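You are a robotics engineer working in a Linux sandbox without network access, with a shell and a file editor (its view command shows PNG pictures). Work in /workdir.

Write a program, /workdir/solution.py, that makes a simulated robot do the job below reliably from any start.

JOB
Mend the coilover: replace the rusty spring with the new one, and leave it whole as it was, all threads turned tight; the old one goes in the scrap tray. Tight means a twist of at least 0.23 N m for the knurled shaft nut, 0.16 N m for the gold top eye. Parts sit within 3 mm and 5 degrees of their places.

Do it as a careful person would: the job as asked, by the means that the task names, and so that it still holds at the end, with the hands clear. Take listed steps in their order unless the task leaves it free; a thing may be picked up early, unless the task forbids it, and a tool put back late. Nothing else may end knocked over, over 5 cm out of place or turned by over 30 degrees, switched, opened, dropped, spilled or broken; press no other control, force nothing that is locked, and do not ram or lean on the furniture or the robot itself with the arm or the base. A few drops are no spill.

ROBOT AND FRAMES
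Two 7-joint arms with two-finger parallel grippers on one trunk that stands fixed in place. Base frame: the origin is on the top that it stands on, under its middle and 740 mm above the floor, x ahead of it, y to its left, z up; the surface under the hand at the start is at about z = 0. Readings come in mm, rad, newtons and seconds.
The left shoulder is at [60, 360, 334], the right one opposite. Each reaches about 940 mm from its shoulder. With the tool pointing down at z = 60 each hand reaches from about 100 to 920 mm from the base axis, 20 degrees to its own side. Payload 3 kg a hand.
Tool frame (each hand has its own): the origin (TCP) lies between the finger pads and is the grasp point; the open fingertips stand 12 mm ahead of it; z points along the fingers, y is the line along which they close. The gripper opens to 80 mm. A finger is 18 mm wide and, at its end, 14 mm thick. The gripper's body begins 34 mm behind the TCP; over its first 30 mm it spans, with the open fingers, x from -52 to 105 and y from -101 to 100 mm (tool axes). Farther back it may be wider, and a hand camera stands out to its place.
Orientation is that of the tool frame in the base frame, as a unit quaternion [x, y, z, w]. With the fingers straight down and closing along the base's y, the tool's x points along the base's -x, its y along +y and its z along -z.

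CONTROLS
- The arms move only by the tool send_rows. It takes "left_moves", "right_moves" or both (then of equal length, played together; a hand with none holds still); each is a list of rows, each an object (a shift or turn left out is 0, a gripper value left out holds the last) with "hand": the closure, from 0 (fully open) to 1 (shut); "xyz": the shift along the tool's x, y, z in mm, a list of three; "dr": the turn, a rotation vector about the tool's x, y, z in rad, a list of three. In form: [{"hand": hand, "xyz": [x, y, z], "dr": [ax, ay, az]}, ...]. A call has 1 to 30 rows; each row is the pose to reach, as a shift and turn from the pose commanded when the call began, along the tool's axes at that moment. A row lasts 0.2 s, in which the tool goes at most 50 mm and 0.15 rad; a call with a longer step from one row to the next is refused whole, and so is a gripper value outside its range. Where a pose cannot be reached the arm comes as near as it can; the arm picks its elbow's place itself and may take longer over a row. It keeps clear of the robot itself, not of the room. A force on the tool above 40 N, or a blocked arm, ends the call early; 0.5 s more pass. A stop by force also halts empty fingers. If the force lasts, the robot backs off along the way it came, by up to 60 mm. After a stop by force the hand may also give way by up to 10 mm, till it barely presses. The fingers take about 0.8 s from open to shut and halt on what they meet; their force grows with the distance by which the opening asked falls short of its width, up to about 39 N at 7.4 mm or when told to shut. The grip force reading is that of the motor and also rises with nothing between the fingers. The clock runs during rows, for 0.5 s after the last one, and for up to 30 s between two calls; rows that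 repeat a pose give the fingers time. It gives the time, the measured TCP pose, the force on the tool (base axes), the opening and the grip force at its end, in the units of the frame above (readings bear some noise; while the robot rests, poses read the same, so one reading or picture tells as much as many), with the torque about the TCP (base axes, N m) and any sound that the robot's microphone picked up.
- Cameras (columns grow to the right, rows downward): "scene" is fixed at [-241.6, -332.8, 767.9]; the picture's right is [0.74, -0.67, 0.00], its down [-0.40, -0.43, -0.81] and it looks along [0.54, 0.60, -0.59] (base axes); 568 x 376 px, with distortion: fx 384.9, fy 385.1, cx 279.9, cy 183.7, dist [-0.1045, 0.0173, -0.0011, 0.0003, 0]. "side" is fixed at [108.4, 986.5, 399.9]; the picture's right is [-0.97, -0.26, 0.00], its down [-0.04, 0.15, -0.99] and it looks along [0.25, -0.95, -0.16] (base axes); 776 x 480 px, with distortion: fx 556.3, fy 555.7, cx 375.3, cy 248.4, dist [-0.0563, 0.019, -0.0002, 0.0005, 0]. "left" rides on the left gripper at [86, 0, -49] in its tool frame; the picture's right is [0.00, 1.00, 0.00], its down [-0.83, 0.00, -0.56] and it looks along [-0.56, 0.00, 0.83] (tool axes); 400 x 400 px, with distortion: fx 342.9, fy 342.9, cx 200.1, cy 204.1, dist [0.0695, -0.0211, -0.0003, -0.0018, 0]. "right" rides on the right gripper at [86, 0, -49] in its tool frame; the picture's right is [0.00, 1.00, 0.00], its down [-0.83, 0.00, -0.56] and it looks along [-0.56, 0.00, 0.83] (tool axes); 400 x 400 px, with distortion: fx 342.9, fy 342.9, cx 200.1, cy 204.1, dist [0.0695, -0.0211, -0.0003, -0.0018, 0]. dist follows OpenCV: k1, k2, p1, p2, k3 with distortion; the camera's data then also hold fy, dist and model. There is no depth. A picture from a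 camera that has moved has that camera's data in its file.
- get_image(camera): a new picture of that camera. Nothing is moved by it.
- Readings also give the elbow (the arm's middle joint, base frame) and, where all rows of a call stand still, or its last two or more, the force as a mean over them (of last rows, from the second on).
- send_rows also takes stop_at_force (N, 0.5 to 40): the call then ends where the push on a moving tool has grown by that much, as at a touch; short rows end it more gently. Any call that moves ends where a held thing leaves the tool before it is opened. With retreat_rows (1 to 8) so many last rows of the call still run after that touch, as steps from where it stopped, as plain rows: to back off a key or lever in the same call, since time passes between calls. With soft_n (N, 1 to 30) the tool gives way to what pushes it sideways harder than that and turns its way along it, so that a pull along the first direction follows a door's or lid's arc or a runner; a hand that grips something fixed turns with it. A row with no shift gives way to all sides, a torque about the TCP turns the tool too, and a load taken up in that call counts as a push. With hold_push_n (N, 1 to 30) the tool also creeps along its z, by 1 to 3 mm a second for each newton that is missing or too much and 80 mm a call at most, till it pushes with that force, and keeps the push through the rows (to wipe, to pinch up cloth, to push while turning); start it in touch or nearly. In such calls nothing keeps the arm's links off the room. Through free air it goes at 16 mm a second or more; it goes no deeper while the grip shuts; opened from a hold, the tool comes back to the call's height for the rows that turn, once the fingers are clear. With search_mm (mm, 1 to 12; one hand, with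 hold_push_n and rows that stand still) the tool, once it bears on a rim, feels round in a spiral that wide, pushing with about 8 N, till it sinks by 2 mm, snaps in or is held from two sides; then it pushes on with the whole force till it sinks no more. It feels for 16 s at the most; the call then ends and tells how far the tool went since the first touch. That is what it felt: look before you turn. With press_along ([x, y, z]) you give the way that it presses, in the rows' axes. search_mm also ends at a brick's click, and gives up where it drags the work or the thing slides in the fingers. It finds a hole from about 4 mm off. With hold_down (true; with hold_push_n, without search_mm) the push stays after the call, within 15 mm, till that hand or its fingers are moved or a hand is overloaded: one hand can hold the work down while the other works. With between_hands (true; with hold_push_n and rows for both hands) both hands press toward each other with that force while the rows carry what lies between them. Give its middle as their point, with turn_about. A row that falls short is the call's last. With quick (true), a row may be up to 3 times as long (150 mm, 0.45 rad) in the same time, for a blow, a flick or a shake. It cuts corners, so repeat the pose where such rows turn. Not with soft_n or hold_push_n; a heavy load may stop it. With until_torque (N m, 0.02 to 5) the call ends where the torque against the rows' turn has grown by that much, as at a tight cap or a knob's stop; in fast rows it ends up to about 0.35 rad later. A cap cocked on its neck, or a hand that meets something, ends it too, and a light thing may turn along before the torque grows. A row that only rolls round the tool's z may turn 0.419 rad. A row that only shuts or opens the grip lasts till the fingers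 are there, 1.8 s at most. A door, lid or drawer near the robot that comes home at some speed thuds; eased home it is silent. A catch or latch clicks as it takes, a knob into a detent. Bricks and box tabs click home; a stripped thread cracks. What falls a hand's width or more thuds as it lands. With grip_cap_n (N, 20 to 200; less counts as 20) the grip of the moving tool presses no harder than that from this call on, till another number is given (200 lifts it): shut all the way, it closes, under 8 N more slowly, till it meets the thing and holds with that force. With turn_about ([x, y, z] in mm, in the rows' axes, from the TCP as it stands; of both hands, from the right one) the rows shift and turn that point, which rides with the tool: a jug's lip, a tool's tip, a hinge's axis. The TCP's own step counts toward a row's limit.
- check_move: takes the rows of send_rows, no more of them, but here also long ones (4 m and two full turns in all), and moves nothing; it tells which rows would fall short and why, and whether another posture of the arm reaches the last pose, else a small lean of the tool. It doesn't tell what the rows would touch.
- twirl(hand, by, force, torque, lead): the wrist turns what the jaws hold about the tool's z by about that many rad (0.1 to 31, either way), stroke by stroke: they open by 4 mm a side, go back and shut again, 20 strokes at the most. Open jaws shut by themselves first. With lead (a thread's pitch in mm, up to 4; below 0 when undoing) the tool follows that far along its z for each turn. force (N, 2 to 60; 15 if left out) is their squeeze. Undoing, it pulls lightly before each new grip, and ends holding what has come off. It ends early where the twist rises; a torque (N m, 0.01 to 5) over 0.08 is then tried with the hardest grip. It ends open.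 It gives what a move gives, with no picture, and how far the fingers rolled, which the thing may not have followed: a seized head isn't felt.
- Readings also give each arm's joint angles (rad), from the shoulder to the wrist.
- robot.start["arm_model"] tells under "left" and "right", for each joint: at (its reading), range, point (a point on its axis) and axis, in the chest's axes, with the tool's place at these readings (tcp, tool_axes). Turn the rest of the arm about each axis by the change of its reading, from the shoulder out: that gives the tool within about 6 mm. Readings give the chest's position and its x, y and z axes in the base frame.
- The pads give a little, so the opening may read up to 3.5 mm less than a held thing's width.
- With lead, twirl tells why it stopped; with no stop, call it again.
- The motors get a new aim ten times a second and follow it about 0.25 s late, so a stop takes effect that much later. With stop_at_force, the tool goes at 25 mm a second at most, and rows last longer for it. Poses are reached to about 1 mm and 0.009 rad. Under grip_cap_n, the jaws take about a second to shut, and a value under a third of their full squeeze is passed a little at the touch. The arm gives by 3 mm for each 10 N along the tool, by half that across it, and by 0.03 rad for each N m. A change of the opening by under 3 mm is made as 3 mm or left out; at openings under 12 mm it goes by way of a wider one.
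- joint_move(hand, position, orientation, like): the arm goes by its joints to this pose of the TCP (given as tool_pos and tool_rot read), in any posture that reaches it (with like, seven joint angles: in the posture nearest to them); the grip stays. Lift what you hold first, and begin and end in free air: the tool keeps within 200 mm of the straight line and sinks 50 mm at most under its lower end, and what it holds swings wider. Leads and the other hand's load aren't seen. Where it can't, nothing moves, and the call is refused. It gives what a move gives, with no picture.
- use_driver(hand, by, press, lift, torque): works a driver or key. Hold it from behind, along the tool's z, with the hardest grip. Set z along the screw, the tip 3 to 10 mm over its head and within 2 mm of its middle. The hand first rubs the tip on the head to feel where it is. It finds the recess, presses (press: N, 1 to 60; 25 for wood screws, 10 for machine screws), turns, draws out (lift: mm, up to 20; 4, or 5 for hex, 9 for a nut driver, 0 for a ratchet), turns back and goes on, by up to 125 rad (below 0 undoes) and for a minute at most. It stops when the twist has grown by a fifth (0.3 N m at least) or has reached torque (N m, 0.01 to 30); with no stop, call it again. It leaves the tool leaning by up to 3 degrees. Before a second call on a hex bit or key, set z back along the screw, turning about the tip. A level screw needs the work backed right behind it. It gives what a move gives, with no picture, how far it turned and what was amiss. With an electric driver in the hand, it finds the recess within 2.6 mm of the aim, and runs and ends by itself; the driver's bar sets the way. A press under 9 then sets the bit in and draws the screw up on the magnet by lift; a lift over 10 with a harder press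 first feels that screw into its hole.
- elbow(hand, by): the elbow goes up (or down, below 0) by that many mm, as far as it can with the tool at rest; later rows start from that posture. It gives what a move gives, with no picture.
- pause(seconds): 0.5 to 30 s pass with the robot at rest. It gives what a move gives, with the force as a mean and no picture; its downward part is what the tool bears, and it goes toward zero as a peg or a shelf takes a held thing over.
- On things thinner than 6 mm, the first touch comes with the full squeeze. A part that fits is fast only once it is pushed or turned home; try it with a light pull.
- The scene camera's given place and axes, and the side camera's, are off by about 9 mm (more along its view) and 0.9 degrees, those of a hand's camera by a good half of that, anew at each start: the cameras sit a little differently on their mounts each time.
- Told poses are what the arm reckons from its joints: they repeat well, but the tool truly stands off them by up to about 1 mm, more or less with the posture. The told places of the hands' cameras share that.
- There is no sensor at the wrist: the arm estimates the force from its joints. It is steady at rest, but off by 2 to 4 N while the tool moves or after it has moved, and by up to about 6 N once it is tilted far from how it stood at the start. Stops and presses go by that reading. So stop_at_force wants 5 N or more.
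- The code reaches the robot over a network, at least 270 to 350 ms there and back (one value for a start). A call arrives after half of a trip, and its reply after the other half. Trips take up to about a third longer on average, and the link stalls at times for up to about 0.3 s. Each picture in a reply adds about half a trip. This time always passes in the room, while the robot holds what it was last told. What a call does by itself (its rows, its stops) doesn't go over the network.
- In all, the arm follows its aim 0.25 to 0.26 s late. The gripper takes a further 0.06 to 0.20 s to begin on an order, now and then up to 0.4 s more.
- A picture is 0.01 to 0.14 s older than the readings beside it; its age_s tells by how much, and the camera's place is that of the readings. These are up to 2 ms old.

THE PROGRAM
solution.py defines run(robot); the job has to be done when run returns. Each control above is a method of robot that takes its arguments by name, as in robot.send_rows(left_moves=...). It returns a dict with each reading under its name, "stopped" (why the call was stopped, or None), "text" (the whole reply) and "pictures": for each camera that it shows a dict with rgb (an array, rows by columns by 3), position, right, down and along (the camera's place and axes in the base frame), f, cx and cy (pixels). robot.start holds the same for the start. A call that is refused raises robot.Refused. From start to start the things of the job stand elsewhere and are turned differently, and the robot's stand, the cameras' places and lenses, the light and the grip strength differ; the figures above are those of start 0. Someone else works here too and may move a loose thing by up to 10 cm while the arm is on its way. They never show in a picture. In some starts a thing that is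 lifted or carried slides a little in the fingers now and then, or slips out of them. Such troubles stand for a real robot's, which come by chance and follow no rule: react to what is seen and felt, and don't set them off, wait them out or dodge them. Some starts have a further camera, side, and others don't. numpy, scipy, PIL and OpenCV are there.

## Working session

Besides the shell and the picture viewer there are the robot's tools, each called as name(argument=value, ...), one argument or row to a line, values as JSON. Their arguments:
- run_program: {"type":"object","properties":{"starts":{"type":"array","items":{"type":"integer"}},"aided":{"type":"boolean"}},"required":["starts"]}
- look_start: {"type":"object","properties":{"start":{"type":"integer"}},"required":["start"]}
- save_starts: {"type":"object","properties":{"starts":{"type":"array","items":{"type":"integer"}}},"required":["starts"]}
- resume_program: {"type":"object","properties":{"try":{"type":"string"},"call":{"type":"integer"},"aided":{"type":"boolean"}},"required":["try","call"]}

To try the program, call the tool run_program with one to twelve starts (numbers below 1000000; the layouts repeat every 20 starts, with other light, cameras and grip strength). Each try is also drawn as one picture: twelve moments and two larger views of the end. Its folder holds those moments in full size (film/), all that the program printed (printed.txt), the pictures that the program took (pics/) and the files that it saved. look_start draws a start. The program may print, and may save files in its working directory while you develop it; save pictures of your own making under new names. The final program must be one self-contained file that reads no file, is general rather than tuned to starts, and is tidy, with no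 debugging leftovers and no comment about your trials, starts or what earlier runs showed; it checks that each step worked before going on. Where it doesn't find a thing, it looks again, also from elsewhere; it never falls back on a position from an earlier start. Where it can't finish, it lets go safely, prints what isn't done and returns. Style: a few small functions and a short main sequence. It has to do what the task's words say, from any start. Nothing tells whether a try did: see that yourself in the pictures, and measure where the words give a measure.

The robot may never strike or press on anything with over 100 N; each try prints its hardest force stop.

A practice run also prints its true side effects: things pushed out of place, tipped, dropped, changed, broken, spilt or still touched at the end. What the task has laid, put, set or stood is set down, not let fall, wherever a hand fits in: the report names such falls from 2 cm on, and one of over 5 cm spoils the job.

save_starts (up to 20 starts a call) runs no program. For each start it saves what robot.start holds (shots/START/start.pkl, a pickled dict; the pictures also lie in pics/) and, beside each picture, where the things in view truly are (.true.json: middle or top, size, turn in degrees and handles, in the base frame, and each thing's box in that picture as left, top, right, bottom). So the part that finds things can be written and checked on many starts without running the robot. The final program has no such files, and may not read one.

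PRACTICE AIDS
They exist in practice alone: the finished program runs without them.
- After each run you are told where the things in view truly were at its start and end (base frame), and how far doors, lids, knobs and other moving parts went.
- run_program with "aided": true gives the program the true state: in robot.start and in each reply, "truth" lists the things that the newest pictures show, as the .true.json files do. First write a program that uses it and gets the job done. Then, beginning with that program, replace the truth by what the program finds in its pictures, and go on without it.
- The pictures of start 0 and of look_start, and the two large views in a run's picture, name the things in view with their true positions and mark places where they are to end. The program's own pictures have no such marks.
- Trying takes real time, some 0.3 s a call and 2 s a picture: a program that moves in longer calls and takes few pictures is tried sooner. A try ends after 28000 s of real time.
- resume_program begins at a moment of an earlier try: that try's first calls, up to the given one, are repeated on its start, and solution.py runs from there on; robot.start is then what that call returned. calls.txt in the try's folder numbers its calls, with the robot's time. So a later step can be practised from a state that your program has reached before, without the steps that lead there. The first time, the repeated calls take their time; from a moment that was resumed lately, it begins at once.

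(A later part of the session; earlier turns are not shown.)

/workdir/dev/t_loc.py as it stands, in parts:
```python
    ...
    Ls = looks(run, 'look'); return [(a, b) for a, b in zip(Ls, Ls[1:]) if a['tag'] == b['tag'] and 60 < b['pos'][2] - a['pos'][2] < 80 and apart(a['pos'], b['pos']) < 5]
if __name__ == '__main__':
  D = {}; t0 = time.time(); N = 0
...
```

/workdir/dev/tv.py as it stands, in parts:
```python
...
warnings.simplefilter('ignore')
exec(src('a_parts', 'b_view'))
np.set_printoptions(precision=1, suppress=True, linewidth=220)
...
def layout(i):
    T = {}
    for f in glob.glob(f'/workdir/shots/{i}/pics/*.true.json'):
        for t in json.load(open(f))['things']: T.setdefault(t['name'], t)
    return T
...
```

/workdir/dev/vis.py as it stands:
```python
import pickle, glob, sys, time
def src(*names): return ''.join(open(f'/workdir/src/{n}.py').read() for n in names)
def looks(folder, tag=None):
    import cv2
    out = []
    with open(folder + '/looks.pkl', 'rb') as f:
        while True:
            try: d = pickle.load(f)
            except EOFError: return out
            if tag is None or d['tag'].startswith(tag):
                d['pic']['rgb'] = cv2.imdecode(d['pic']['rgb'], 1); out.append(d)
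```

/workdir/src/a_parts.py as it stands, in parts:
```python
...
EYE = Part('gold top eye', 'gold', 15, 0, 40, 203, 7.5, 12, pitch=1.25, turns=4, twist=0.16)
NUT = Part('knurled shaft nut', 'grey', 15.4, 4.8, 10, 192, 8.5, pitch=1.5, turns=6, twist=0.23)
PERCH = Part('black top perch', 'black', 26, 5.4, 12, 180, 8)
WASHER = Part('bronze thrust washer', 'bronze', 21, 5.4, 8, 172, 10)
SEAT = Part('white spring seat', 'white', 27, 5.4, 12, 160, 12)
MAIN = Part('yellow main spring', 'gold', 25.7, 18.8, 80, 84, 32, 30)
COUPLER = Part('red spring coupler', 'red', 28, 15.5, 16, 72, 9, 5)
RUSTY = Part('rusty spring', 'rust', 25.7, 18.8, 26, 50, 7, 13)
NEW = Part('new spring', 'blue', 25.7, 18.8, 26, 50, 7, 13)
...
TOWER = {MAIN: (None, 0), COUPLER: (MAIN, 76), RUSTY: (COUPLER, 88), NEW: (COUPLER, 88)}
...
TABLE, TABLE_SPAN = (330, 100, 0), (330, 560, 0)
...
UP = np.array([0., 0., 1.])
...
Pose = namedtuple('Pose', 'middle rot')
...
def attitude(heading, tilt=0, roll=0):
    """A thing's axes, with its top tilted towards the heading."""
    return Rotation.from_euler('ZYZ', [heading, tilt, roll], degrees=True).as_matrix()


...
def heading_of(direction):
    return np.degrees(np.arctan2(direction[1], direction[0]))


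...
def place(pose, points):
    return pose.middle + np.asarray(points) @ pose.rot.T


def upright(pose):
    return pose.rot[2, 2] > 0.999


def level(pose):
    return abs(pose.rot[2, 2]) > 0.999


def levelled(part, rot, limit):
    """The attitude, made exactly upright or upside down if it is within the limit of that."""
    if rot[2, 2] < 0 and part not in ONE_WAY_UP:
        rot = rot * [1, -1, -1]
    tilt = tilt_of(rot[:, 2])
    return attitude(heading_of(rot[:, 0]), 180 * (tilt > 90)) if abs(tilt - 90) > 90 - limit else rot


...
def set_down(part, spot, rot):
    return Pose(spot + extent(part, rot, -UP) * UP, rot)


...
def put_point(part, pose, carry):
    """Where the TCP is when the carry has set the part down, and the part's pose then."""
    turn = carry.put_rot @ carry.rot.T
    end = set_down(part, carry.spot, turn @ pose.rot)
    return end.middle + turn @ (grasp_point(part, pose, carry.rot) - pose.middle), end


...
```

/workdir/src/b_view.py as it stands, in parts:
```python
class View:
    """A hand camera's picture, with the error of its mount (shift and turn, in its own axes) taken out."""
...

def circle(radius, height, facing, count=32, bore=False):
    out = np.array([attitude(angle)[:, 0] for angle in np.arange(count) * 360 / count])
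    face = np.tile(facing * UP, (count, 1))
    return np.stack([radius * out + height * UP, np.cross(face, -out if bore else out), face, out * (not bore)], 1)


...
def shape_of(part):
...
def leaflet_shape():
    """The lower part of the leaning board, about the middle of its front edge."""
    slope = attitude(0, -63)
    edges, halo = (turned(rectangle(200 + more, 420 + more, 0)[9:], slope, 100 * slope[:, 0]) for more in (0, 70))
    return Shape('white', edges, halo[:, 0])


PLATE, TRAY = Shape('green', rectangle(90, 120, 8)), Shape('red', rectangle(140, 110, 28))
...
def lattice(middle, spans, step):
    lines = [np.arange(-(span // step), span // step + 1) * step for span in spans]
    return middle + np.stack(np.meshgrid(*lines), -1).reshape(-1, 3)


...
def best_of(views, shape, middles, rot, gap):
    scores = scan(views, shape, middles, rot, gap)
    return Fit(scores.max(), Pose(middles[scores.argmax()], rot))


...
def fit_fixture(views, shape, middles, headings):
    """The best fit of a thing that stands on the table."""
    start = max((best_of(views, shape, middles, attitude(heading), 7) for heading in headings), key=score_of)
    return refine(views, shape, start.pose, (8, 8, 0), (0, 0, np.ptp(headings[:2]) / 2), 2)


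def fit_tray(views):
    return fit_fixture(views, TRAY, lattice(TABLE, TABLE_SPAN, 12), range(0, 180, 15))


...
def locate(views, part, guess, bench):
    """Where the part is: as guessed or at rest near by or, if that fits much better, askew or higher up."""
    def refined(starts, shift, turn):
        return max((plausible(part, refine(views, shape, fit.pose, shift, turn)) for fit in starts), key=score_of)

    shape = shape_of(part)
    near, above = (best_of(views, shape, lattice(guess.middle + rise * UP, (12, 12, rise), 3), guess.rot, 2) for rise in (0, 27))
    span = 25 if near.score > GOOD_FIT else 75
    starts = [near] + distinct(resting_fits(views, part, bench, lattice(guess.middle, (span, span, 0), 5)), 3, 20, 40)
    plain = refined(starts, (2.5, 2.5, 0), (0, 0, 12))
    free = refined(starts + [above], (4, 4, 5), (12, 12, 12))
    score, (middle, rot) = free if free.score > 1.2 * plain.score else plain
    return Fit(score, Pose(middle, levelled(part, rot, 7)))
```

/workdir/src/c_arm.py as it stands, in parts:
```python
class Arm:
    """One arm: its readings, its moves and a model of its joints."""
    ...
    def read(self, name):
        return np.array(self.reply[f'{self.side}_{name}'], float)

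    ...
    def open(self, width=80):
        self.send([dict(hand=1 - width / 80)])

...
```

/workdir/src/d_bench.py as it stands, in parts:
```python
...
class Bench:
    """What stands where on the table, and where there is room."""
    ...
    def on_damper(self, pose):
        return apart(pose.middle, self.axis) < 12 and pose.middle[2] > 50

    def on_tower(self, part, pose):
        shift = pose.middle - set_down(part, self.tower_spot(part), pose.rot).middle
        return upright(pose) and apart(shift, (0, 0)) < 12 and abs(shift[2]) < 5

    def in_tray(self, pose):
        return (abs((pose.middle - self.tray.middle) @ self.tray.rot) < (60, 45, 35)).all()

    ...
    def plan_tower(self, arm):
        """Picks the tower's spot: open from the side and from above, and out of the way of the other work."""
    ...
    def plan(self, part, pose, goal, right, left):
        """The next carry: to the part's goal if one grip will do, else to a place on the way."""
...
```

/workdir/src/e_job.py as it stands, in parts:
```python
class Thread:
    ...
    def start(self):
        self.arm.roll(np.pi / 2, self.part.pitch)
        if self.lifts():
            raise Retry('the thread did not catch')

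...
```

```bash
            residue, axis = np.median(abs(misses(best))), np.r_[best[6:], 0]
        if residue > 1:
            raise GiveUp('the top of the coilover cannot be made out')
        arm.camera_error = best[:6]
        return axis

    def look(self, part, guess, goal):
        """Takes two close pictures of where the part is guessed to be; gives its pose, or None."""
        bench, rot = self.bench, None
        if bench.on_damper(guess):
            rot = SIDE if part in TOWER else TOP
        elif part in TOWER and goal != 'tray' and bench.on_tower(part, guess):
            rot = bench.tower_side
        viewpoint = (bench.viewpoint(part, guess, (self.right, self.left)) if rot is None
                     else (self.right, look_point(part, guess, rot), rot))
        if not viewpoint:
            return None
        arm, pos, rot = viewpoint
        self.use(arm)
        views = []
        for rise in (0, 70):
            arm.reach(pos + rise * UP, rot)
            views.append(arm.view())
        fit = locate(views, part, guess, bench)
        return fit.pose if fit.score > GOOD_FIT else None

    def guesses(self, part):
        """Where the part was last known to be, and then wherever something like it shows on the table."""
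        yield self.bench.poses[part]
        self.seen.clear()
        for views in self.overviews():
            for fit in distinct(resting_fits(views, part, self.bench, lattice(TABLE, TABLE_SPAN, 6)), 3, 45):
                yield fit.pose

    def find(self, part, goal):
        for guess in self.guesses(part):
            for _ in range(3):
                pose = self.look(part, guess, goal)
                if not pose:
                    break
                if np.linalg.norm(pose.middle - guess.middle) < 15:
                    self.bench.poses[part] = pose
                    return pose
                guess = pose
        raise GiveUp(f'the {part.name} cannot be found')

    def arrived(self, part, pose, goal):
        bench = self.bench
        if goal == 'damper':
            miss = pose.middle - set_down(part, bench.damper_spot(part), pose.rot).middle
            return upright(pose) and np.linalg.norm(miss) < 3 and (not part.pitch or part in self.tight)
        if goal == 'tower':
            return bench.on_tower(part, pose)
        if goal == 'table':
            return level(pose) and bench.is_free(part, pose.middle, bench.posts(part), -8)
        if bench.in_tray(pose):
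            bench.tray = next((fit.pose for fit in map(fit_tray, self.overviews()) if fit.score > GOOD_FIT), bench.tray)
        return bench.in_tray(pose)

    def bring(self, part, goal):
        """Gets the part to the 'damper', the 'tower', the 'tray' or the 'table', and sees it there."""
        below = TOWER.get(part, [None])[0]
        for _ in range(20):
            try:
                pose = self.find(part, goal)
                if self.arrived(part, pose, goal):
                    return self.seen.add(part)
                if below and below not in self.seen and goal != 'tray' and apart(pose.middle, self.bench.tower) > 40:
                    self.bring(below, 'tower')
                else:
                    self.carry(part, pose, self.bench.plan(part, pose, goal, self.right, self.left))
            except Retry as trouble:
                print(f'{part.name}: {trouble}')
                self.seen.clear()
                self.let_go()
        raise GiveUp(f'the {part.name} did not get to the {goal}')

    def carry(self, part, pose, carry):
        """Takes the part and sets it down; if that cannot be done, it goes back to where it was."""
        bench, arm = self.bench, carry.arm
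        if bench.on_damper(pose) and part not in TOWER:
            pose = Pose(np.r_[bench.axis[:2], pose.middle[2]], pose.rot)
        elif bench.on_damper(pose) and part is COUPLER and bench.side_axis is bench.axis:
            bench.side_axis = pose.middle
        self.use(arm)
        self.pick(part, pose, carry.rot)
        pos, end = put_point(part, pose, carry)
        threading = part.pitch and bench.on_damper(end)
        try:
            self.put(part, end, pos, carry.put_rot)
            if threading:
                Thread(arm, bench, part).start()
        except Retry:
            if arm.holding:
                self.put(part, pose, grasp_point(part, pose, carry.rot), carry.rot)
            elif apart(arm.pos, end.middle) < apart(arm.pos, pose.middle):
                bench.poses[part] = end
            raise
        bench.poses[part] = set_down(part, carry.spot, levelled(part, end.rot, 60))
        if threading:
            Thread(arm, bench, part).run_down()
            Thread(arm, bench, part).tighten()
            self.tight.add(part)
        arm.open(opening_for(part))

    def pick(self, part, pose, rot):
        """Grips the part and lifts it clear, off its thread and the shaft if it is on the damper."""
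        arm, grasp = self.arm, grasp_point(part, pose, rot)
        arm.open(opening_for(part))
        arm.reach(grasp + 70 * UP, rot)
        if not arm.lower(grasp[2] + 2, 0.5):
            raise Retry('something is in the way of the fingers')
        arm.close()
        if abs(arm.width + 1 - width_of(part, pose, rot)) > 4.5:
            raise Retry('the fingers did not get it squarely')
        self.tight.discard(part)
        if self.bench.on_damper(pose):
            if part.pitch:
                Thread(arm, self.bench, part).undo()
            arm.move(np.r_[arm.pos[:2], grasp[2] + SHAFT_TOP + 16 + part.height / 2 - pose.middle[2]], step=6)

    def put(self, part, end, pos, rot):
        """Brings the held part down on its place, over the shaft if that is on the damper."""
        arm, mounting = self.arm, self.bench.on_damper(end)
        hang = pos[2] - end.middle[2] + extent(part, end.rot, -UP)
        height = max(TRAVEL_HEIGHT, SHAFT_TOP + 20 + hang)
        arm.rise(height)
        arm.reach(np.r_[pos[:2], SHAFT_TOP + 12 + hang if mounting else pos[2] + 30], rot, height)
        if not arm.holding:
            raise Retry('it slipped out of the fingers')
        seated = max(pos[2] + mounting * part.pitch * part.turns, lowest(rot, CORNERS) + 1)
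        if (not arm.lower(seated, 2.5) or part is NUT) and mounting and part.bore:
            arm.send([{}] * 3, hold_push_n=8, search_mm=5, press_along=list(arm.rot.T @ -UP))
            arm.lower(seated, 2.5)
        if arm.pos[2] > seated + 7:
            raise Retry('it does not go down to its place')

    def let_go(self):
        self.arm.open()
        self.arm.send([dict(xyz=list(self.arm.rot.T @ (rise * UP))) for rise in (15, 30, 45, 60)])


def run(robot):
    job = Job(robot)
    try:
        job.survey()
        for part in (EYE, NUT, PERCH, WASHER, SEAT):
            job.bring(part, 'table')
        for part in (MAIN, COUPLER, RUSTY):
            job.bring(part, 'tower')
        job.bring(RUSTY, 'tray')
        for part in (NEW, COUPLER, MAIN, SEAT, WASHER, PERCH, NUT, EYE):
            job.bring(part, 'damper')
        print('The coilover is mended.')
    except GiveUp as reason:
        print(f'Not done: {reason}.')
    job.let_go()
E
python3 - <<'E'
p='/workdir/src/b_view.py'; s=open(p).read()
s=s.replace("""    def project(self, points):
        local = (points - self.origin) @ self.axes
""","""    def local(self, points):
        return (points - self.origin) @ self.axes

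    def project(self, points):
        local = self.local(points)
""")
open(p,'w').write(s)
E
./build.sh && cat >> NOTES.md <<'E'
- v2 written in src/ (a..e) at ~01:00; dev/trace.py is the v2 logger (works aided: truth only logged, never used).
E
```

```text
(no output)
```

```bash
cd /workdir && python3 - <<'E'
p='src/b_view.py'; s=open(p).read()
s=s.replace('''def circle(radius, height, facing, count=32, bore=False):
    out = np.array([attitude(angle)[:, 0] for angle in np.arange(count) * 360 / count])
    face = np.tile(facing * UP, (count, 1))
    return np.stack([radius * out + height * UP, np.cross(face, -out if bore else out), face, out * (not bore)], 1)
''','''def circle(radius, height, facing, count=32, bore=False):
    out = np.array([attitude(angle)[:, 0] for angle in np.arange(count) * 360 / count])
    face = np.tile(facing * UP, (count, 1))
    return np.stack([radius * out + height * UP, np.cross(face, -out if bore else out), face, out * (not bore)], 1)
''')
s=s.replace('''    near, above = (best_of(views, shape, lattice(guess.middle + rise * UP, (12, 12, rise), 3), guess.rot, 2) for rise in (0, 27))
''','''    near, above = (best_of(views, shape, lattice(guess.middle + rise * UP, (12, 12, rise), 3), guess.rot, 2) for rise in (0, 27))
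''')
open(p,'w').write(s)
E
sed -i "s/exec(src('a_parts', 'b_view'))/exec(src('a_parts', 'b_view', 'c_arm', 'd_bench', 'e_job'))/" dev/tv.py
cd dev && cat > t_survey.py <<'E'
from tv import *
for run in sys.argv[1:]:
    T = layout(int(run.split('start')[1]) % 20); t0 = time.time()
    V = [View(l['pic'], np.zeros(6)) for l in looks(run, 'survey')[:3]]
    pl, tr, lf, nw = [fit_fixture(V, PLATE, lattice(TABLE, TABLE_SPAN, 8), [0]), fit_tray(V),
                    fit_fixture(V, leaflet_shape(), lattice((480, 200, 0), (160, 320, 0), 8), range(-24, 25, 3)),
                    fit_fixture(V, shape_of(NEW), lattice(TABLE + NEW.height / 2 * UP, TABLE_SPAN, 7), [0])]
    h = lambda f: heading_of(f.pose.rot[:, 0])
    out = f"{run[-3:]} plate {pl[0]:.2f} {pl[1][0][:2] - T['gold top eye']['centre'][:2]} tray {tr[0]:.2f} {tr[1][0][:2] - T['scrap']['top'][:2]} {(h(tr) - T['scrap']['yaw'] + 90) % 180 - 90:.0f} new {nw[0]:.2f} {nw[1][0][:2] - T['new spring']['centre'][:2]} leaflet {lf[0]:.2f}"
    if 'leaflet' in T: out += f" {place(lf.pose, [96, 0, 0])[:2] - T['leaflet']['centre'][:2]} {h(lf) - 90 - T['leaflet']['yaw']:.0f}"
    print(out, '%.0fs' % (time.time() - t0))
E
(python3 t_survey.py ../runs/024_start20[0-5] ../runs/021_start1{14,16} > /tmp/a.txt 2>&1 & python3 t_survey.py ../runs/024_start20[6-9] ../runs/024_start21* ../runs/021_start{5,103} > /tmp/b.txt 2>&1; wait); cat /tmp/a.txt /tmp/b.txt
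```

```text
200 plate 0.47 [3.7 6.7] tray 0.65 [3.3 9. ] -0 new 0.70 [4.8 6.3] leaflet 0.68 6s
201 plate 0.27 [3.9 1.1] tray 0.39 [-0.5  3.7] -1 new 0.61 [4.4 1.4] leaflet 0.59 5s
202 plate 0.38 [ 1.3 -4.4] tray 0.64 [-2.3 -2.4] -0 new 0.67 [ 2.4 -3.9] leaflet 0.85 [ 3.5 -4.9] 0 5s
203 plate 0.32 [  3.1 -10.1] tray 0.48 [-0.2 -3.7] -0 new 0.59 [  2.1 -11.7] leaflet 0.78 [-1.  -7.2] 1 5s
204 plate 0.46 [-1.2 -3.9] tray 0.64 [ 0.9 -3. ] 0 new 0.62 [-1.2 -2.3] leaflet 0.56 [ 3.2 -4.3] -1 5s
205 plate 0.39 [ 0.5 -3.5] tray 0.50 [0.6 1.8] 1 new 0.66 [ 0.  -3.9] leaflet 0.68 [ 1.2 -0.7] 0 5s
114 plate 0.27 [ 1.3 -2.1] tray 0.53 [-3.2  5.9] -1 new 0.62 [ 1.7 -1.6] leaflet 0.69 [ 0.8 -0. ] 1 5s
116 plate 0.45 [-8.4 -3.2] tray 0.66 [-7.1 -1.4] -0 new 0.76 [-10.1  -3.3] leaflet 0.39 [  8.2 139.5] 0 5s
206 plate 0.41 [ 0.2 -2.8] tray 0.63 [ 0.3 -3.4] 0 new 0.64 [-1.6 -2.4] leaflet 0.39 6s
207 plate 0.36 [4.5 0.6] tray 0.53 [5.2 7.1] 0 new 0.71 [3.3 0.1] leaflet 0.92 [5.8 5.1] 1 5s
208 plate 0.22 [-9.1 -6.7] tray 0.44 [-21.5  -3.4] -0 new 0.54 [-9.5 -4.8] leaflet 0.47 [-8.4 -2. ] 2 5s
209 plate 0.46 [-0.5  2.5] tray 0.64 [-1.1  4.7] 0 new 0.74 [-0.6  2.6] leaflet 0.59 5s
210 plate 0.34 [7.5 2.8] tray 0.44 [3.8 6.7] -0 new 0.67 [7.1 0.4] leaflet 0.66 [8.  2.9] 0 5s
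211 plate 0.45 [0.1 4.9] tray 0.64 [-0.1  6.1] -1 new 0.66 [0.2 3.9] leaflet 0.55 [-17.4 144.4] 0 5s
rt5 plate 0.25 [-0.9 -5.2] tray 0.48 [0.3 1.3] 1 new 0.61 [-3.  -7.1] leaflet 0.68 [-0.7 -1.7] 0 4s
103 plate 0.50 [0.3 0.2] tray 0.65 [0.4 2.1] -1 new 0.65 [-0.6  0.2] leaflet 0.80 [2.  1.5] 1 5s
```

```bash
cd /workdir/dev && cat > t_plan.py <<'E'
from tv import *
np.set_printoptions(precision=0)
class Rb: pass
def bench(i):
    T = layout(i); r = Rb(); r.start = pickle.load(open(f'/workdir/shots/{i}/start.pkl', 'rb'))
    ax = np.r_[T['gold top eye']['centre'][:2], 0]
    lf = T.get('leaflet', dict(centre=[ax[0] + 270, ax[1] + 100], yaw=-90)); h = attitude(lf['yaw'] + 90)
    b = Bench(ax, Pose(np.r_[T['scrap']['top'][:2], 0], attitude(T['scrap']['yaw'])), Pose(np.r_[lf['centre'][:2], 0] - 96 * h[:, 0], h))
    b.poses[NEW] = Pose(np.r_[T['new spring']['centre'][:2], 13], np.eye(3))
    return b, Arm(r, 'right'), Arm(r, 'left')
def desc(rot): return '%d/%d' % (round(np.degrees(np.arctan2(-rot[0, 1], rot[1, 1])) + 180) % 360, round(np.degrees(np.arctan2(rot[2, 0], -rot[2, 2]))))
def sim(b, R, L, p, goal):
    out = ''
    for k in range(6):
        pose = b.poses[p]
        if k and {'table': level(pose), 'tower': p in TOWER and b.on_tower(p, pose), 'tray': b.in_tray(pose), 'damper': b.on_damper(pose) and upright(pose)}[goal]: return out
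        c = b.plan(p, pose, goal, R, L); pos, end = put_point(p, pose, c)
        b.poses[p] = set_down(p, c.spot, levelled(p, end.rot, 60)); out += f' {c.arm.side[0]}{desc(c.rot)}>{desc(c.put_rot)}'
    return out + ' LOOP'
STEPS = [(p, 'table') for p in (EYE, NUT, PERCH, WASHER, SEAT)] + [(p, 'tower') for p in (MAIN, COUPLER, RUSTY)] + [(RUSTY, 'tray')] + [(p, 'damper') for p in (NEW, COUPLER, MAIN, SEAT, WASHER, PERCH, NUT, EYE)]
if __name__ == '__main__':
  for i in range(20):
    t = time.time(); b, R, L = bench(i)
    try:
        b.plan_tower(R); out = [sim(b, R, L, p, g) for p, g in STEPS]
        print(i, b.axis[:2], 'tower', b.tower[:2], desc(b.tower_side), ''.join(o.split('>')[1] + ' ' for o in out[:5]), '|', out[8], '|', out[9], '|', out[-1], '%.1fs' % (time.time() - t))
    except GiveUp as e: print(i, e)
E
python3 t_plan.py
```

```text
0 [318. 170.] tower [460 -20] 120/72 330/0 195/0 210/0 285/0 300/0  |  r270/0>210/0 |  r30/0>270/0 r120/72>90/72 |  r330/0>270/0 1.6s
1 [268.  70.] tower [ 440 -120] 120/72 300/0 330/0 240/0 300/0 195/0  |  r270/0>300/0 r285/0>300/0 r285/0>300/0 r285/0>300/0 r285/0>300/0 r285/0>300/0 LOOP |  r240/0>270/0 r120/72>90/72 |  r300/0>270/0 11.7s
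2 [368. -30.] tower [220 100] 90/72 285/0 210/0 270/0 75/0 15/0  |  r270/0>210/0 |  r270/0>270/0 r90/72>90/72 |  r285/0>270/0 5.4s
3 [268. 170.] tower [ 340 -140] 90/72 270/0 195/0 0/0 210/0 105/0  |  r270/20>285/20 |  l225/50>60/50 r270/0>315/0 r315/0>315/0 r315/0>315/0 r315/0>315/0 r315/0>315/0 LOOP |  r270/0>270/0 15.8s
4 [368.  70.] tower [480  80] 120/72 195/0 330/0 285/0 240/0 270/0  |  r255/0>240/0 |  r285/0>255/0 r120/72>90/72 |  r195/0>270/0 0.3s
5 [368. 120.] tower [220 120] 90/72 270/0 195/0 255/0 270/0 255/0  |  r270/0>180/0 |  r270/0>270/0 r90/72>90/72 |  r270/0>270/0 0.3s
6 [318. 170.] tower [180 160] 90/72 345/0 210/0 315/0 210/0 255/0  |  r270/0>240/0 |  r315/20>270/20 r90/72>90/72 |  r345/0>270/0 0.7s
7 [368. 220.] tower [220 220] 90/72 270/0 180/0 315/0 255/0 15/0  |  r285/0>300/0 |  r90/20>210/20 r90/72>90/72 |  r270/0>270/0 0.9s
8 [318. 120.] tower [180 120] 90/72 315/0 210/0 300/0 240/0 255/0  |  r270/0>210/0 |  r255/20>270/20 r90/72>90/72 |  r315/0>270/0 0.2s
9 [318.  70.] tower [140 220] 105/72 270/0 285/0 210/0 345/0 270/0  |  r165/20>270/20 |  r195/0>195/0 r210/0>195/0 r210/0>195/0 r210/0>195/0 r210/0>195/0 r210/0>195/0 LOOP |  r270/0>270/0 6.3s
10 [268. 120.] tower [420  40] 90/72 270/0 195/0 195/0 330/0 300/0  |  r270/0>285/0 r285/0>285/0 r285/0>285/0 r285/0>285/0 r285/0>285/0 r285/0>285/0 LOOP |  r285/0>270/0 r90/72>90/72 |  r270/0>270/0 10.5s
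11 [368. 120.] tower [220 120] 90/72 270/0 195/0 300/0 315/0 315/0  |  r270/0>300/0 |  r270/0>270/0 r90/72>90/72 |  r270/0>270/0 0.5s
12 [318.  20.] tower [480 -20] 90/72 315/0 330/0 255/0 210/0 270/0  |  r270/0>300/0 r285/0>300/0 r285/0>300/0 r285/0>300/0 r285/0>300/0 r285/0>300/0 LOOP |  r270/0>270/0 r90/72>90/72 |  r315/0>270/0 7.3s
13 [368.  20.] tower [200  60] 105/72 225/0 195/0 255/0 345/0 270/0  |  r270/0>210/0 |  r255/20>270/20 r105/72>90/72 |  r225/0>270/0 1.6s
14 [268.  20.] tower [ 280 -320] 90/72 165/0 330/0 90/0 270/0 210/0  |  r180/50>300/50 r195/0>315/0 |  r270/0>270/0 r270/0>270/0 r270/0>270/0 r270/0>270/0 r270/0>270/0 r270/0>270/0 LOOP |  r165/0>270/0 9.5s
15 [318.  70.] tower [540   0] 60/72 225/0 345/0 210/0 270/0 270/0  |  r255/0>300/0 |  r285/0>255/0 r60/72>90/72 |  r225/0>270/0 3.3s
16 [218.  70.] tower [400 -20] 120/72 270/0 345/0 285/0 315/0 270/0  |  r255/0>180/0 r180/0>180/0 r180/0>180/0 r180/0>180/0 r180/0>180/0 r180/0>180/0 LOOP |  l30/35>300/35 r45/0>255/0 r120/72>90/72 |  r270/0>270/0 22.2s
17 [368.  70.] tower [220 100] 90/72 270/0 195/0 300/0 300/0 270/0  |  r270/0>225/0 |  r270/20>270/20 r90/72>90/72 |  r270/0>270/0 0.4s
18 [368.  70.] tower [220 100] 90/72 270/0 195/0 330/0 225/0 270/0  |  r270/0>315/0 |  r285/35>270/35 r90/72>90/72 |  r270/0>270/0 0.7s
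19 [268.  70.] tower [380  80] 120/72 195/0 330/0 240/0 300/0 270/0  |  r240/0>285/0 r285/0>285/0 r285/0>285/0 r285/0>285/0 r285/0>285/0 r285/0>285/0 LOOP |  r270/20>240/20 r120/72>90/72 |  r195/0>270/0 1.6s
```

```bash
cd /workdir && ls && ls src dev runs && cat build.sh && wc -l src/* && cat src/a_parts.py
```

```text
__pycache__
build.sh
dev
m.png
m_scene.png
pics
runs
shots
solution.py
src
src_v1
start0
z0.png
dev:
aid0.py
aid1.py
base.py
cams.pkl
e1.py
e10.py
e11.py
e12.py
e13.py
e14.py
e15.py
e16.py
e2.py
e20.py
e3.py
e4.py
e5.py
e6.py
e7.py
e8.py
e9.py
k1.py
k2.py
kin.py
mont.py
t_bundle.py
t_calib.py
t_chk.py
t_col.py
t_fallen.py
t_loc.py
t_ortho.py
t_over.py
t_plan.py
t_rh.py
t_show.py
t_slide.py
t_survey.py
trace.py
tv.py
vis.py
x1.py
x2.py

runs:
002_start0
003_start0
004_start0
005_start0
006_start0
007_start0
008_start0
009_start11
009_start12
009_start13
009_start17
009_start2
009_start4
009_start5
009_start8
010_start25
010_start32
010_start45
010_start5
010_start52
010_start65
011_start5
012_start0
013_start0
014_start0
015_start0
016_start0
017_start0
018_start0
019_start103
019_start110
019_start114
019_start116
020_start114
020_start116
020_start5
021_start103
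021_start114
021_start116
021_start5
022_start103
023_start103
024_start200
024_start201
024_start202
024_start203
024_start204
024_start205
024_start206
024_start207
024_start208
024_start209
024_start210
024_start211
025_start0
026_start0

src:
a_parts.py
b_view.py
c_arm.py
d_bench.py
e_job.py
#!/bin/bash
cd /workdir; cat src/*.py "$@" > solution.py; python3 -m py_compile solution.py
  182 src/a_parts.py
  207 src/b_view.py
  159 src/c_arm.py
  178 src/d_bench.py
  284 src/e_job.py
 1010 total
"""Mends the coilover.

The right arm takes the parts off one by one, parks them, swaps the spring and builds up again.
Discs, nut and eye are held from above. Springs and coupler sit too deep on the shaft for that: they
are held from the side and wait on the upright main spring (the "tower"), where the hand fits.
Every part is looked at before it is taken and after it is put; one that fell is found and stood up.
The left arm only fetches what the right one cannot reach.
Lengths are in mm and in the base frame; yaw, tilt and heading are in degrees.
"""
from collections import namedtuple
from operator import attrgetter

import cv2
import numpy as np
from scipy.optimize import least_squares
from scipy.spatial.transform import Rotation

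# level: height of the part's foot on the damper; hold, side_hold: how far over its middle it is gripped.
Part = namedtuple('Part', 'name colour radius bore height level hold side_hold pitch turns twist', defaults=[0] * 4)
EYE = Part('gold top eye', 'gold', 15, 0, 40, 203, 7.5, 12, pitch=1.25, turns=4, twist=0.16)
NUT = Part('knurled shaft nut', 'grey', 15.4, 4.8, 10, 192, 8.5, pitch=1.5, turns=6, twist=0.23)
PERCH = Part('black top perch', 'black', 26, 5.4, 12, 180, 8)
WASHER = Part('bronze thrust washer', 'bronze', 21, 5.4, 8, 172, 10)
SEAT = Part('white spring seat', 'white', 27, 5.4, 12, 160, 12)
MAIN = Part('yellow main spring', 'gold', 25.7, 18.8, 80, 84, 32, 30)
COUPLER = Part('red spring coupler', 'red', 28, 15.5, 16, 72, 9, 5)
RUSTY = Part('rusty spring', 'rust', 25.7, 18.8, 26, 50, 7, 13)
NEW = Part('new spring', 'blue', 25.7, 18.8, 26, 50, 7, 13)
ONE_WAY_UP = (EYE, PERCH, SEAT)
# What each ring stands on in the tower, and the height of its foot there.
TOWER = {MAIN: (None, 0), COUPLER: (MAIN, 76), RUSTY: (COUPLER, 88), NEW: (COUPLER, 88)}

# Least and greatest hue, saturation and brightness, with the table's grey at brightness 1.
COLOURS = {'red': ((-20, .45, .15), (12, 1, 9)), 'rust': ((13, .4, .15), (32, 1, 1.1)),
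           'bronze': ((20, .4, .3), (36, 1, 9)), 'gold': ((35, .45, .2), (60, 1, 9)),
           'green': ((75, .1, .1), (185, 1, .8)), 'blue': ((200, .4, .15), (245, 1, 9)),
           'black': ((-60, 0, 0), (300, .4, .55)), 'grey': ((-60, 0, .3), (300, .25, 9)),
           'white': ((-60, 0, 1.08), (300, .3, 9))}
GOOD_FIT = 0.3

TABLE, TABLE_SPAN = (330, 100, 0), (330, 560, 0)
SHAFT_TOP = 208
TRAVEL_HEIGHT, SWING_HEIGHT = 275, 360
UP = np.array([0., 0., 1.])

# Points of the hand, in tool axes.
CAMERA = np.array([86, 0, -49])
FINGERTIPS = np.array([(9, 0, 12), (-9, 0, 12)])
CORNERS = np.vstack([FINGERTIPS, (-50, 0, -42), (105, 0, -34)])
SIDE_POSTURES = [0.9, 0.3, 0.0, 2.4, 2.4, 1.15, 0.3], [0.9, 0.3, 0.0, 2.4, 2.4, 1.15, -2.8]
REST_POSTURE = [0.8, -0.5, -1.3, 1.7, -0.45, 1.55, 0.0]

# The columns of rot are the thing's own axes: z runs through a bore, x along the eye's ring or the tray.
Pose = namedtuple('Pose', 'middle rot')
Fit = namedtuple('Fit', 'score pose')
# An arm takes a part with the tool axes rot, and sets it down on the spot with the tool axes put_rot.
Carry = namedtuple('Carry', 'arm rot spot put_rot')
score_of = attrgetter('score')


class GiveUp(Exception):
    """The job cannot be finished."""


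class Retry(GiveUp):
    """A step went wrong in a way that a new look and another go may mend."""


def attitude(heading, tilt=0, roll=0):
    """A thing's axes, with its top tilted towards the heading."""
    return Rotation.from_euler('ZYZ', [heading, tilt, roll], degrees=True).as_matrix()


def frame(yaw, tilt=0):
    """Tool axes with the camera on the yaw side and the fingers tilted from the vertical that way."""
    return attitude(yaw, -tilt) * [1, -1, -1]


def frames(*tilts):
    """Tool axes all round at these tilts, the easiest first."""
    return [frame(270 + turn, tilt) for tilt in tilts for turn in sorted(range(-180, 180, 15), key=abs)]


TOP, SIDE = frame(270), frame(90, 72)


def tilt_of(axis):
    return np.degrees(np.arccos(np.clip(axis[2], -1, 1)))


def heading_of(direction):
    return np.degrees(np.arctan2(direction[1], direction[0]))


def angle_between(a, b):
    return np.degrees(np.arccos(np.clip(((a * b).sum() - 1) / 2, -1, 1)))


def apart(a, b):
    return np.hypot(a[0] - b[0], a[1] - b[1])


def place(pose, points):
    return pose.middle + np.asarray(points) @ pose.rot.T


def upright(pose):
    return pose.rot[2, 2] > 0.999


def level(pose):
    return abs(pose.rot[2, 2]) > 0.999


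def levelled(part, rot, limit):
    """The attitude, made exactly upright or upside down if it is within the limit of that."""
    if rot[2, 2] < 0 and part not in ONE_WAY_UP:
        rot = rot * [1, -1, -1]
    tilt = tilt_of(rot[:, 2])
    return attitude(heading_of(rot[:, 0]), 180 * (tilt > 90)) if abs(tilt - 90) > 90 - limit else rot


def extent(part, rot, direction):
    """How far the part reaches from its middle in that direction."""
    x, y, z = direction @ rot
    if part is EYE:
        return max(14.3 * np.hypot(x, z) + 6.8 * abs(y) + 5.7 * z, -20 * z)
    return np.hypot(x, y) * part.radius + abs(z) * part.height / 2


def set_down(part, spot, rot):
    return Pose(spot + extent(part, rot, -UP) * UP, rot)


def width_of(part, pose, rot):
    """The part's width between the jaws."""
    return sum(extent(part, pose.rot, side * rot[:, 1]) for side in (1, -1))


def opening_for(part):
    return 2 * part.radius + 22


def lowest(rot, points):
    """The least height of the TCP at which these points of the hand clear the table."""
    return 1.2 - (points @ rot[2]).min()


def grasp_point(part, pose, rot):
    """Where the TCP goes to hold the part; from the side it stays short, to keep the camera off the shaft."""
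    top = pose.rot[:, 2] * (1 if pose.rot[2, 2] > -0.5 else -1)
    along = rot[:, 2] @ top
    if part.side_hold and along > -0.53:
        point = pose.middle + part.side_hold * top - 4 * (rot[:, 2] - along * top)
    else:
        point = pose.middle + part.hold * top
    return np.r_[point[:2], max(point[2], lowest(rot, FINGERTIPS))]


def put_point(part, pose, carry):
    """Where the TCP is when the carry has set the part down, and the part's pose then."""
    turn = carry.put_rot @ carry.rot.T
    end = set_down(part, carry.spot, turn @ pose.rot)
    return end.middle + turn @ (grasp_point(part, pose, carry.rot) - pose.middle), end


def look_point(part, pose, rot):
    """Where the TCP goes for the camera to see the part from close by."""
    return pose.middle + (extent(part, pose.rot, UP) + 15) * UP - 60 * rot[:, 2]


def clearance(balls, posts):
    """Least gap between balls (x, y, z, radius) and upright posts (x, y, radius, height)."""
    balls, posts = np.asarray(balls, float)[..., None, :], np.asarray(posts, float)
    beside = np.hypot(balls[..., 0] - posts[:, 0], balls[..., 1] - posts[:, 1]) - posts[:, 2]
    return (np.maximum(beside, balls[..., 2] - posts[:, 3]) - balls[..., 3]).min(axis=(-1, -2))


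def in_sight(camera, points, posts):
    """Whether the line from the camera to each of the points passes no post."""
    lines = np.linspace(points, points + 0.8 * (camera - points), 12, axis=-2)
    return clearance(np.insert(lines, 3, 0, axis=-1), posts) > 0
```

```bash
cd /workdir && cat src/b_view.py
```

```text
class View:
    """A hand camera's picture, with the error of its mount (shift and turn, in its own axes) taken out."""

    def __init__(self, picture, error):
        self.picture, self.masks = picture, {}
        self.mount(error)
        rgb = cv2.GaussianBlur(picture['rgb'].astype(np.float32), (0, 0), 1.3) + 2
        pixels = rgb[:300].reshape(-1, 3)
        greyish = np.ptp(pixels, axis=1) < 0.3 * pixels.max(axis=1)
        self.rgb = rgb / np.median(pixels[greyish] if greyish.any() else pixels, axis=0)
        self.hsv = cv2.cvtColor(self.rgb, cv2.COLOR_RGB2HSV)
        self.hsv[..., 0] = (self.hsv[..., 0] + 60) % 360 - 60
        self.rgb[305:, :125] = self.rgb[305:, 275:] = np.nan  # the fingers

    def mount(self, error):
        axes = np.column_stack([self.picture[name] for name in ('right', 'down', 'along')])
        self.origin = self.picture['position'] + axes @ error[:3]
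        self.axes = axes @ Rotation.from_rotvec(error[3:]).as_matrix()

    def local(self, points):
        return (points - self.origin) @ self.axes

    def project(self, points):
        local = self.local(points)
        x, y = (local[..., k] / np.maximum(local[..., 2], 1) for k in (0, 1))
        k1, k2, p1, p2, _ = self.picture.get('dist', np.zeros(5))
        rr = np.minimum(x * x + y * y, 1.5)
        gain = 1 + k1 * rr + k2 * rr * rr
        x, y = x * gain + 2 * p1 * x * y + p2 * (rr + 2 * x * x), y * gain + p1 * (rr + 2 * y * y) + 2 * p2 * x * y
        focal = self.picture['f'], self.picture.get('fy', self.picture['f'])
        return np.stack([x, y], -1) * focal + (self.picture['cx'], self.picture['cy'])

    def sample(self, points, colour=None):
        """The picture, or the share of that colour, at a 2-D array of points in space; NaN where out of sight."""
        if colour and colour not in self.masks:
            self.masks[colour] = cv2.inRange(self.hsv, *COLOURS[colour]) / np.float32(255) + 0 * self.rgb[..., 0]
        return cv2.remap(self.masks[colour] if colour else self.rgb, self.project(points).astype(np.float32), None,
                         cv2.INTER_LINEAR, borderValue=(np.nan,) * 3)


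# Each edge is a point, the edge's direction and the normals of the two faces that meet there.
# The points of the halo lie beside the thing and should not have its colour.
Shape = namedtuple('Shape', 'colour edges halo', defaults=[None])


def circle(radius, height, facing, count=32, bore=False):
    out = np.array([attitude(angle)[:, 0] for angle in np.arange(count) * 360 / count])
    face = np.tile(facing * UP, (count, 1))
    return np.stack([radius * out + height * UP, np.cross(face, -out if bore else out), face, out * (not bore)], 1)


def rectangle(length, width, height):
    return np.array([(out * a / 2 + np.cross(UP, out) * t * b + height * UP, np.cross(UP, out), UP, 0 * UP)
                     for out, a, b in zip([attitude(90 * k)[:, 0] for k in range(4)], (length, width) * 2, (width, length) * 2)
                     for t in np.linspace(-0.45, 0.45, 9)])


def turned(edges, rot, shift):
    return edges @ rot.T + np.outer([1, 0, 0, 0], shift)


def shape_of(part):
    half = part.height / 2
    if part is EYE:
        ring = np.vstack([circle(radius, 6.6 * end, end, count, bore) for end in (1, -1)
                          for radius, count, bore in ((14.3, 24, False), (7.3, 10, True))])
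        ring = turned(ring, attitude(90, 90), 5.7 * UP)
        return Shape(part.colour, np.vstack([ring[ring[:, 0, 2] > -5], circle(11, -half, -1, 20)]))
    edges = []
    for end in (1, -1):
        narrowed = (part, end) in ((COUPLER, 1), (COUPLER, -1), (SEAT, -1), (PERCH, 1))
        edges += [circle(part.radius, end * (half - 4.3 * narrowed), end), circle(part.bore, end * half, end, 16, bore=True)]
    return Shape(part.colour, np.vstack(edges))


def leaflet_shape():
    """The lower part of the leaning board, about the middle of its front edge."""
    slope = attitude(0, -63)
    edges, halo = (turned(rectangle(200 + more, 420 + more, 0)[9:], slope, 100 * slope[:, 0]) for more in (0, 70))
    return Shape('white', edges, halo[:, 0])


PLATE, TRAY = Shape('green', rectangle(90, 120, 8)), Shape('red', rectangle(140, 110, 28))


def mean_seen(values, least):
    values = np.hstack(values)
    return np.nansum(values, axis=1) / np.maximum(np.isfinite(values).sum(axis=1), least)


def rate(views, shape, middles, rots, gap):
    """How well (0 to 1) the shape's edges show in the views, with its colour inside, at each of the poses."""
    point, along, face, wall = (shape.edges[:, k] @ np.swapaxes(rots, -1, -2) for k in range(4))
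    point = point + middles[:, None]
    steps, tones = [], []
    for view in views:
        sight = view.origin - point
        on_face, on_wall = (np.einsum('...k,...k', sight, normal) for normal in (face, wall))
        out = np.cross(along, sight)
        out *= (np.sign(on_face - on_wall) / np.linalg.norm(out, axis=2))[..., None]
        out[np.maximum(on_face, on_wall) <= 0] = np.nan
        step = np.tanh(2 * np.linalg.norm(view.sample(point - gap * out) - view.sample(point + gap * out), axis=2))
        tones.append(view.sample(point - max(gap, 2) * out, shape.colour))
        steps.append(step * (0.3 + 0.7 * tones[-1]))
    least = 0.5 * len(shape.edges)
    score = mean_seen(steps, least) * np.minimum(1, 0.15 + 1.5 * mean_seen(tones, least))
    if shape.halo is not None:
        halo = shape.halo @ np.swapaxes(rots, -1, -2) + middles[:, None]
        score *= 1 - mean_seen([view.sample(halo, shape.colour) for view in views], 9)
    return score


def lattice(middle, spans, step):
    lines = [np.arange(-(span // step), span // step + 1) * step for span in spans]
    return middle + np.stack(np.meshgrid(*lines), -1).reshape(-1, 3)


def scan(views, shape, middles, rot, gap):
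    """The scores of the shape at each of the middles."""
    return np.concatenate([rate(views, shape, chunk, rot, gap) for chunk in np.array_split(middles, len(middles) // 500 + 1)])


def best_of(views, shape, middles, rot, gap):
    scores = scan(views, shape, middles, rot, gap)
    return Fit(scores.max(), Pose(middles[scores.argmax()], rot))


def refine(views, shape, pose, shift, turn, finest=0.7):
    """Tries poses ever closer round the best, first by that shift and turn along and about x, y and z."""
    random, (middle, rot) = np.random.default_rng(0), pose
    for shrink in 0.8 ** np.arange(14):
        shifts, turns = random.normal(size=(2, 200, 3)) * shrink * np.array([shift, np.radians(turn)])[:, None]
        gap = max(finest, 0.6 * shrink * max(shift))
        best = np.argsort(rate(views, shape, middle + shifts, Rotation.from_rotvec(turns).as_matrix() @ rot, gap))[-8:]
        middle, rot = middle + shifts[best].mean(axis=0), Rotation.from_rotvec(turns[best].mean(axis=0)).as_matrix() @ rot
    return Fit(rate(views, shape, middle[None], rot, 1.5 * finest)[0], Pose(middle, rot))


def fit_fixture(views, shape, middles, headings):
    """The best fit of a thing that stands on the table."""
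    start = max((best_of(views, shape, middles, attitude(heading), 7) for heading in headings), key=score_of)
    return refine(views, shape, start.pose, (8, 8, 0), (0, 0, np.ptp(headings[:2]) / 2), 2)


def fit_tray(views):
    return fit_fixture(views, TRAY, lattice(TABLE, TABLE_SPAN, 12), range(0, 180, 15))


def rests(part):
    """The attitudes in which the part can rest on a level surface."""
    if part is EYE:
        return ([attitude(heading) for heading in range(0, 180, 30)]
                + [attitude(heading, *lying) for lying in ((99, 90), (81, 0)) for heading in range(0, 360, 24)])
    ends = 2 if part in ONE_WAY_UP else 1
    return ([attitude(0, 180 * end) for end in range(ends)]
            + [attitude(heading, 90) for heading in range(0, 180 * ends, 15 if part is MAIN else 22)])


def plausible(part, fit):
    """The fit, marked down for a disc on its edge: that is rare, and any straight edge looks like it."""
    return fit._replace(score=0.7 * fit.score) if part.height < 20 and abs(fit.pose.rot[2, 2]) < 0.5 else fit


def may_show(view, part, middles):
    """Whether the view has the part's colour, and more than a plain surface, round each of the middles."""
    patch = middles[:, None] + lattice(0, (1, 1, 0), 0.5) * part.radius
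    return (view.sample(patch, part.colour).mean(axis=1) > 0.1) & (view.sample(patch).std(axis=1).max(axis=1) > 0.05)


def resting_fits(views, part, bench, grid):
    """Fits of the part at rest on whatever is at the grid's points, the best first."""
    shape, spots, posts = shape_of(part), bench.surface(part, grid), bench.posts(part)
    spots = spots[np.any([may_show(view, part, spots + 10 * UP) for view in views], axis=0)]
    spots = np.array([spot for spot in spots if any(in_sight(view.origin, spot + 8 * UP, posts) for view in views)])
    fits = []
    for rot in rests(part) if len(spots) else []:
        middles = set_down(part, spots, rot).middle
        scores = scan(views, shape, middles, rot, 3)
        fits += [plausible(part, Fit(scores[k], Pose(middles[k], rot))) for k in np.argsort(scores)[-40:]]
    return sorted(fits, key=score_of, reverse=True)


def distinct(fits, count, distance, angle=360):
    """The first so many fits that are that far from, or turned against, the ones before."""
    kept = []
    for fit in fits:
        if len(kept) < count and all(apart(fit.pose.middle, other.pose.middle) > distance
                                     or angle_between(fit.pose.rot, other.pose.rot) > angle for other in kept):
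            kept.append(fit)
    return kept


def locate(views, part, guess, bench):
    """Where the part is: as guessed or at rest near by or, if that fits much better, askew or higher up."""
    def refined(starts, shift, turn):
        return max((plausible(part, refine(views, shape, fit.pose, shift, turn)) for fit in starts), key=score_of)

    shape = shape_of(part)
    near, above = (best_of(views, shape, lattice(guess.middle + rise * UP, (12, 12, rise), 3), guess.rot, 2) for rise in (0, 27))
    span = 25 if near.score > GOOD_FIT else 75
    starts = [near] + distinct(resting_fits(views, part, bench, lattice(guess.middle, (span, span, 0), 5)), 3, 20, 40)
    plain = refined(starts, (2.5, 2.5, 0), (0, 0, 12))
    free = refined(starts + [above], (4, 4, 5), (12, 12, 12))
    score, (middle, rot) = free if free.score > 1.2 * plain.score else plain
    return Fit(score, Pose(middle, levelled(part, rot, 7)))
```

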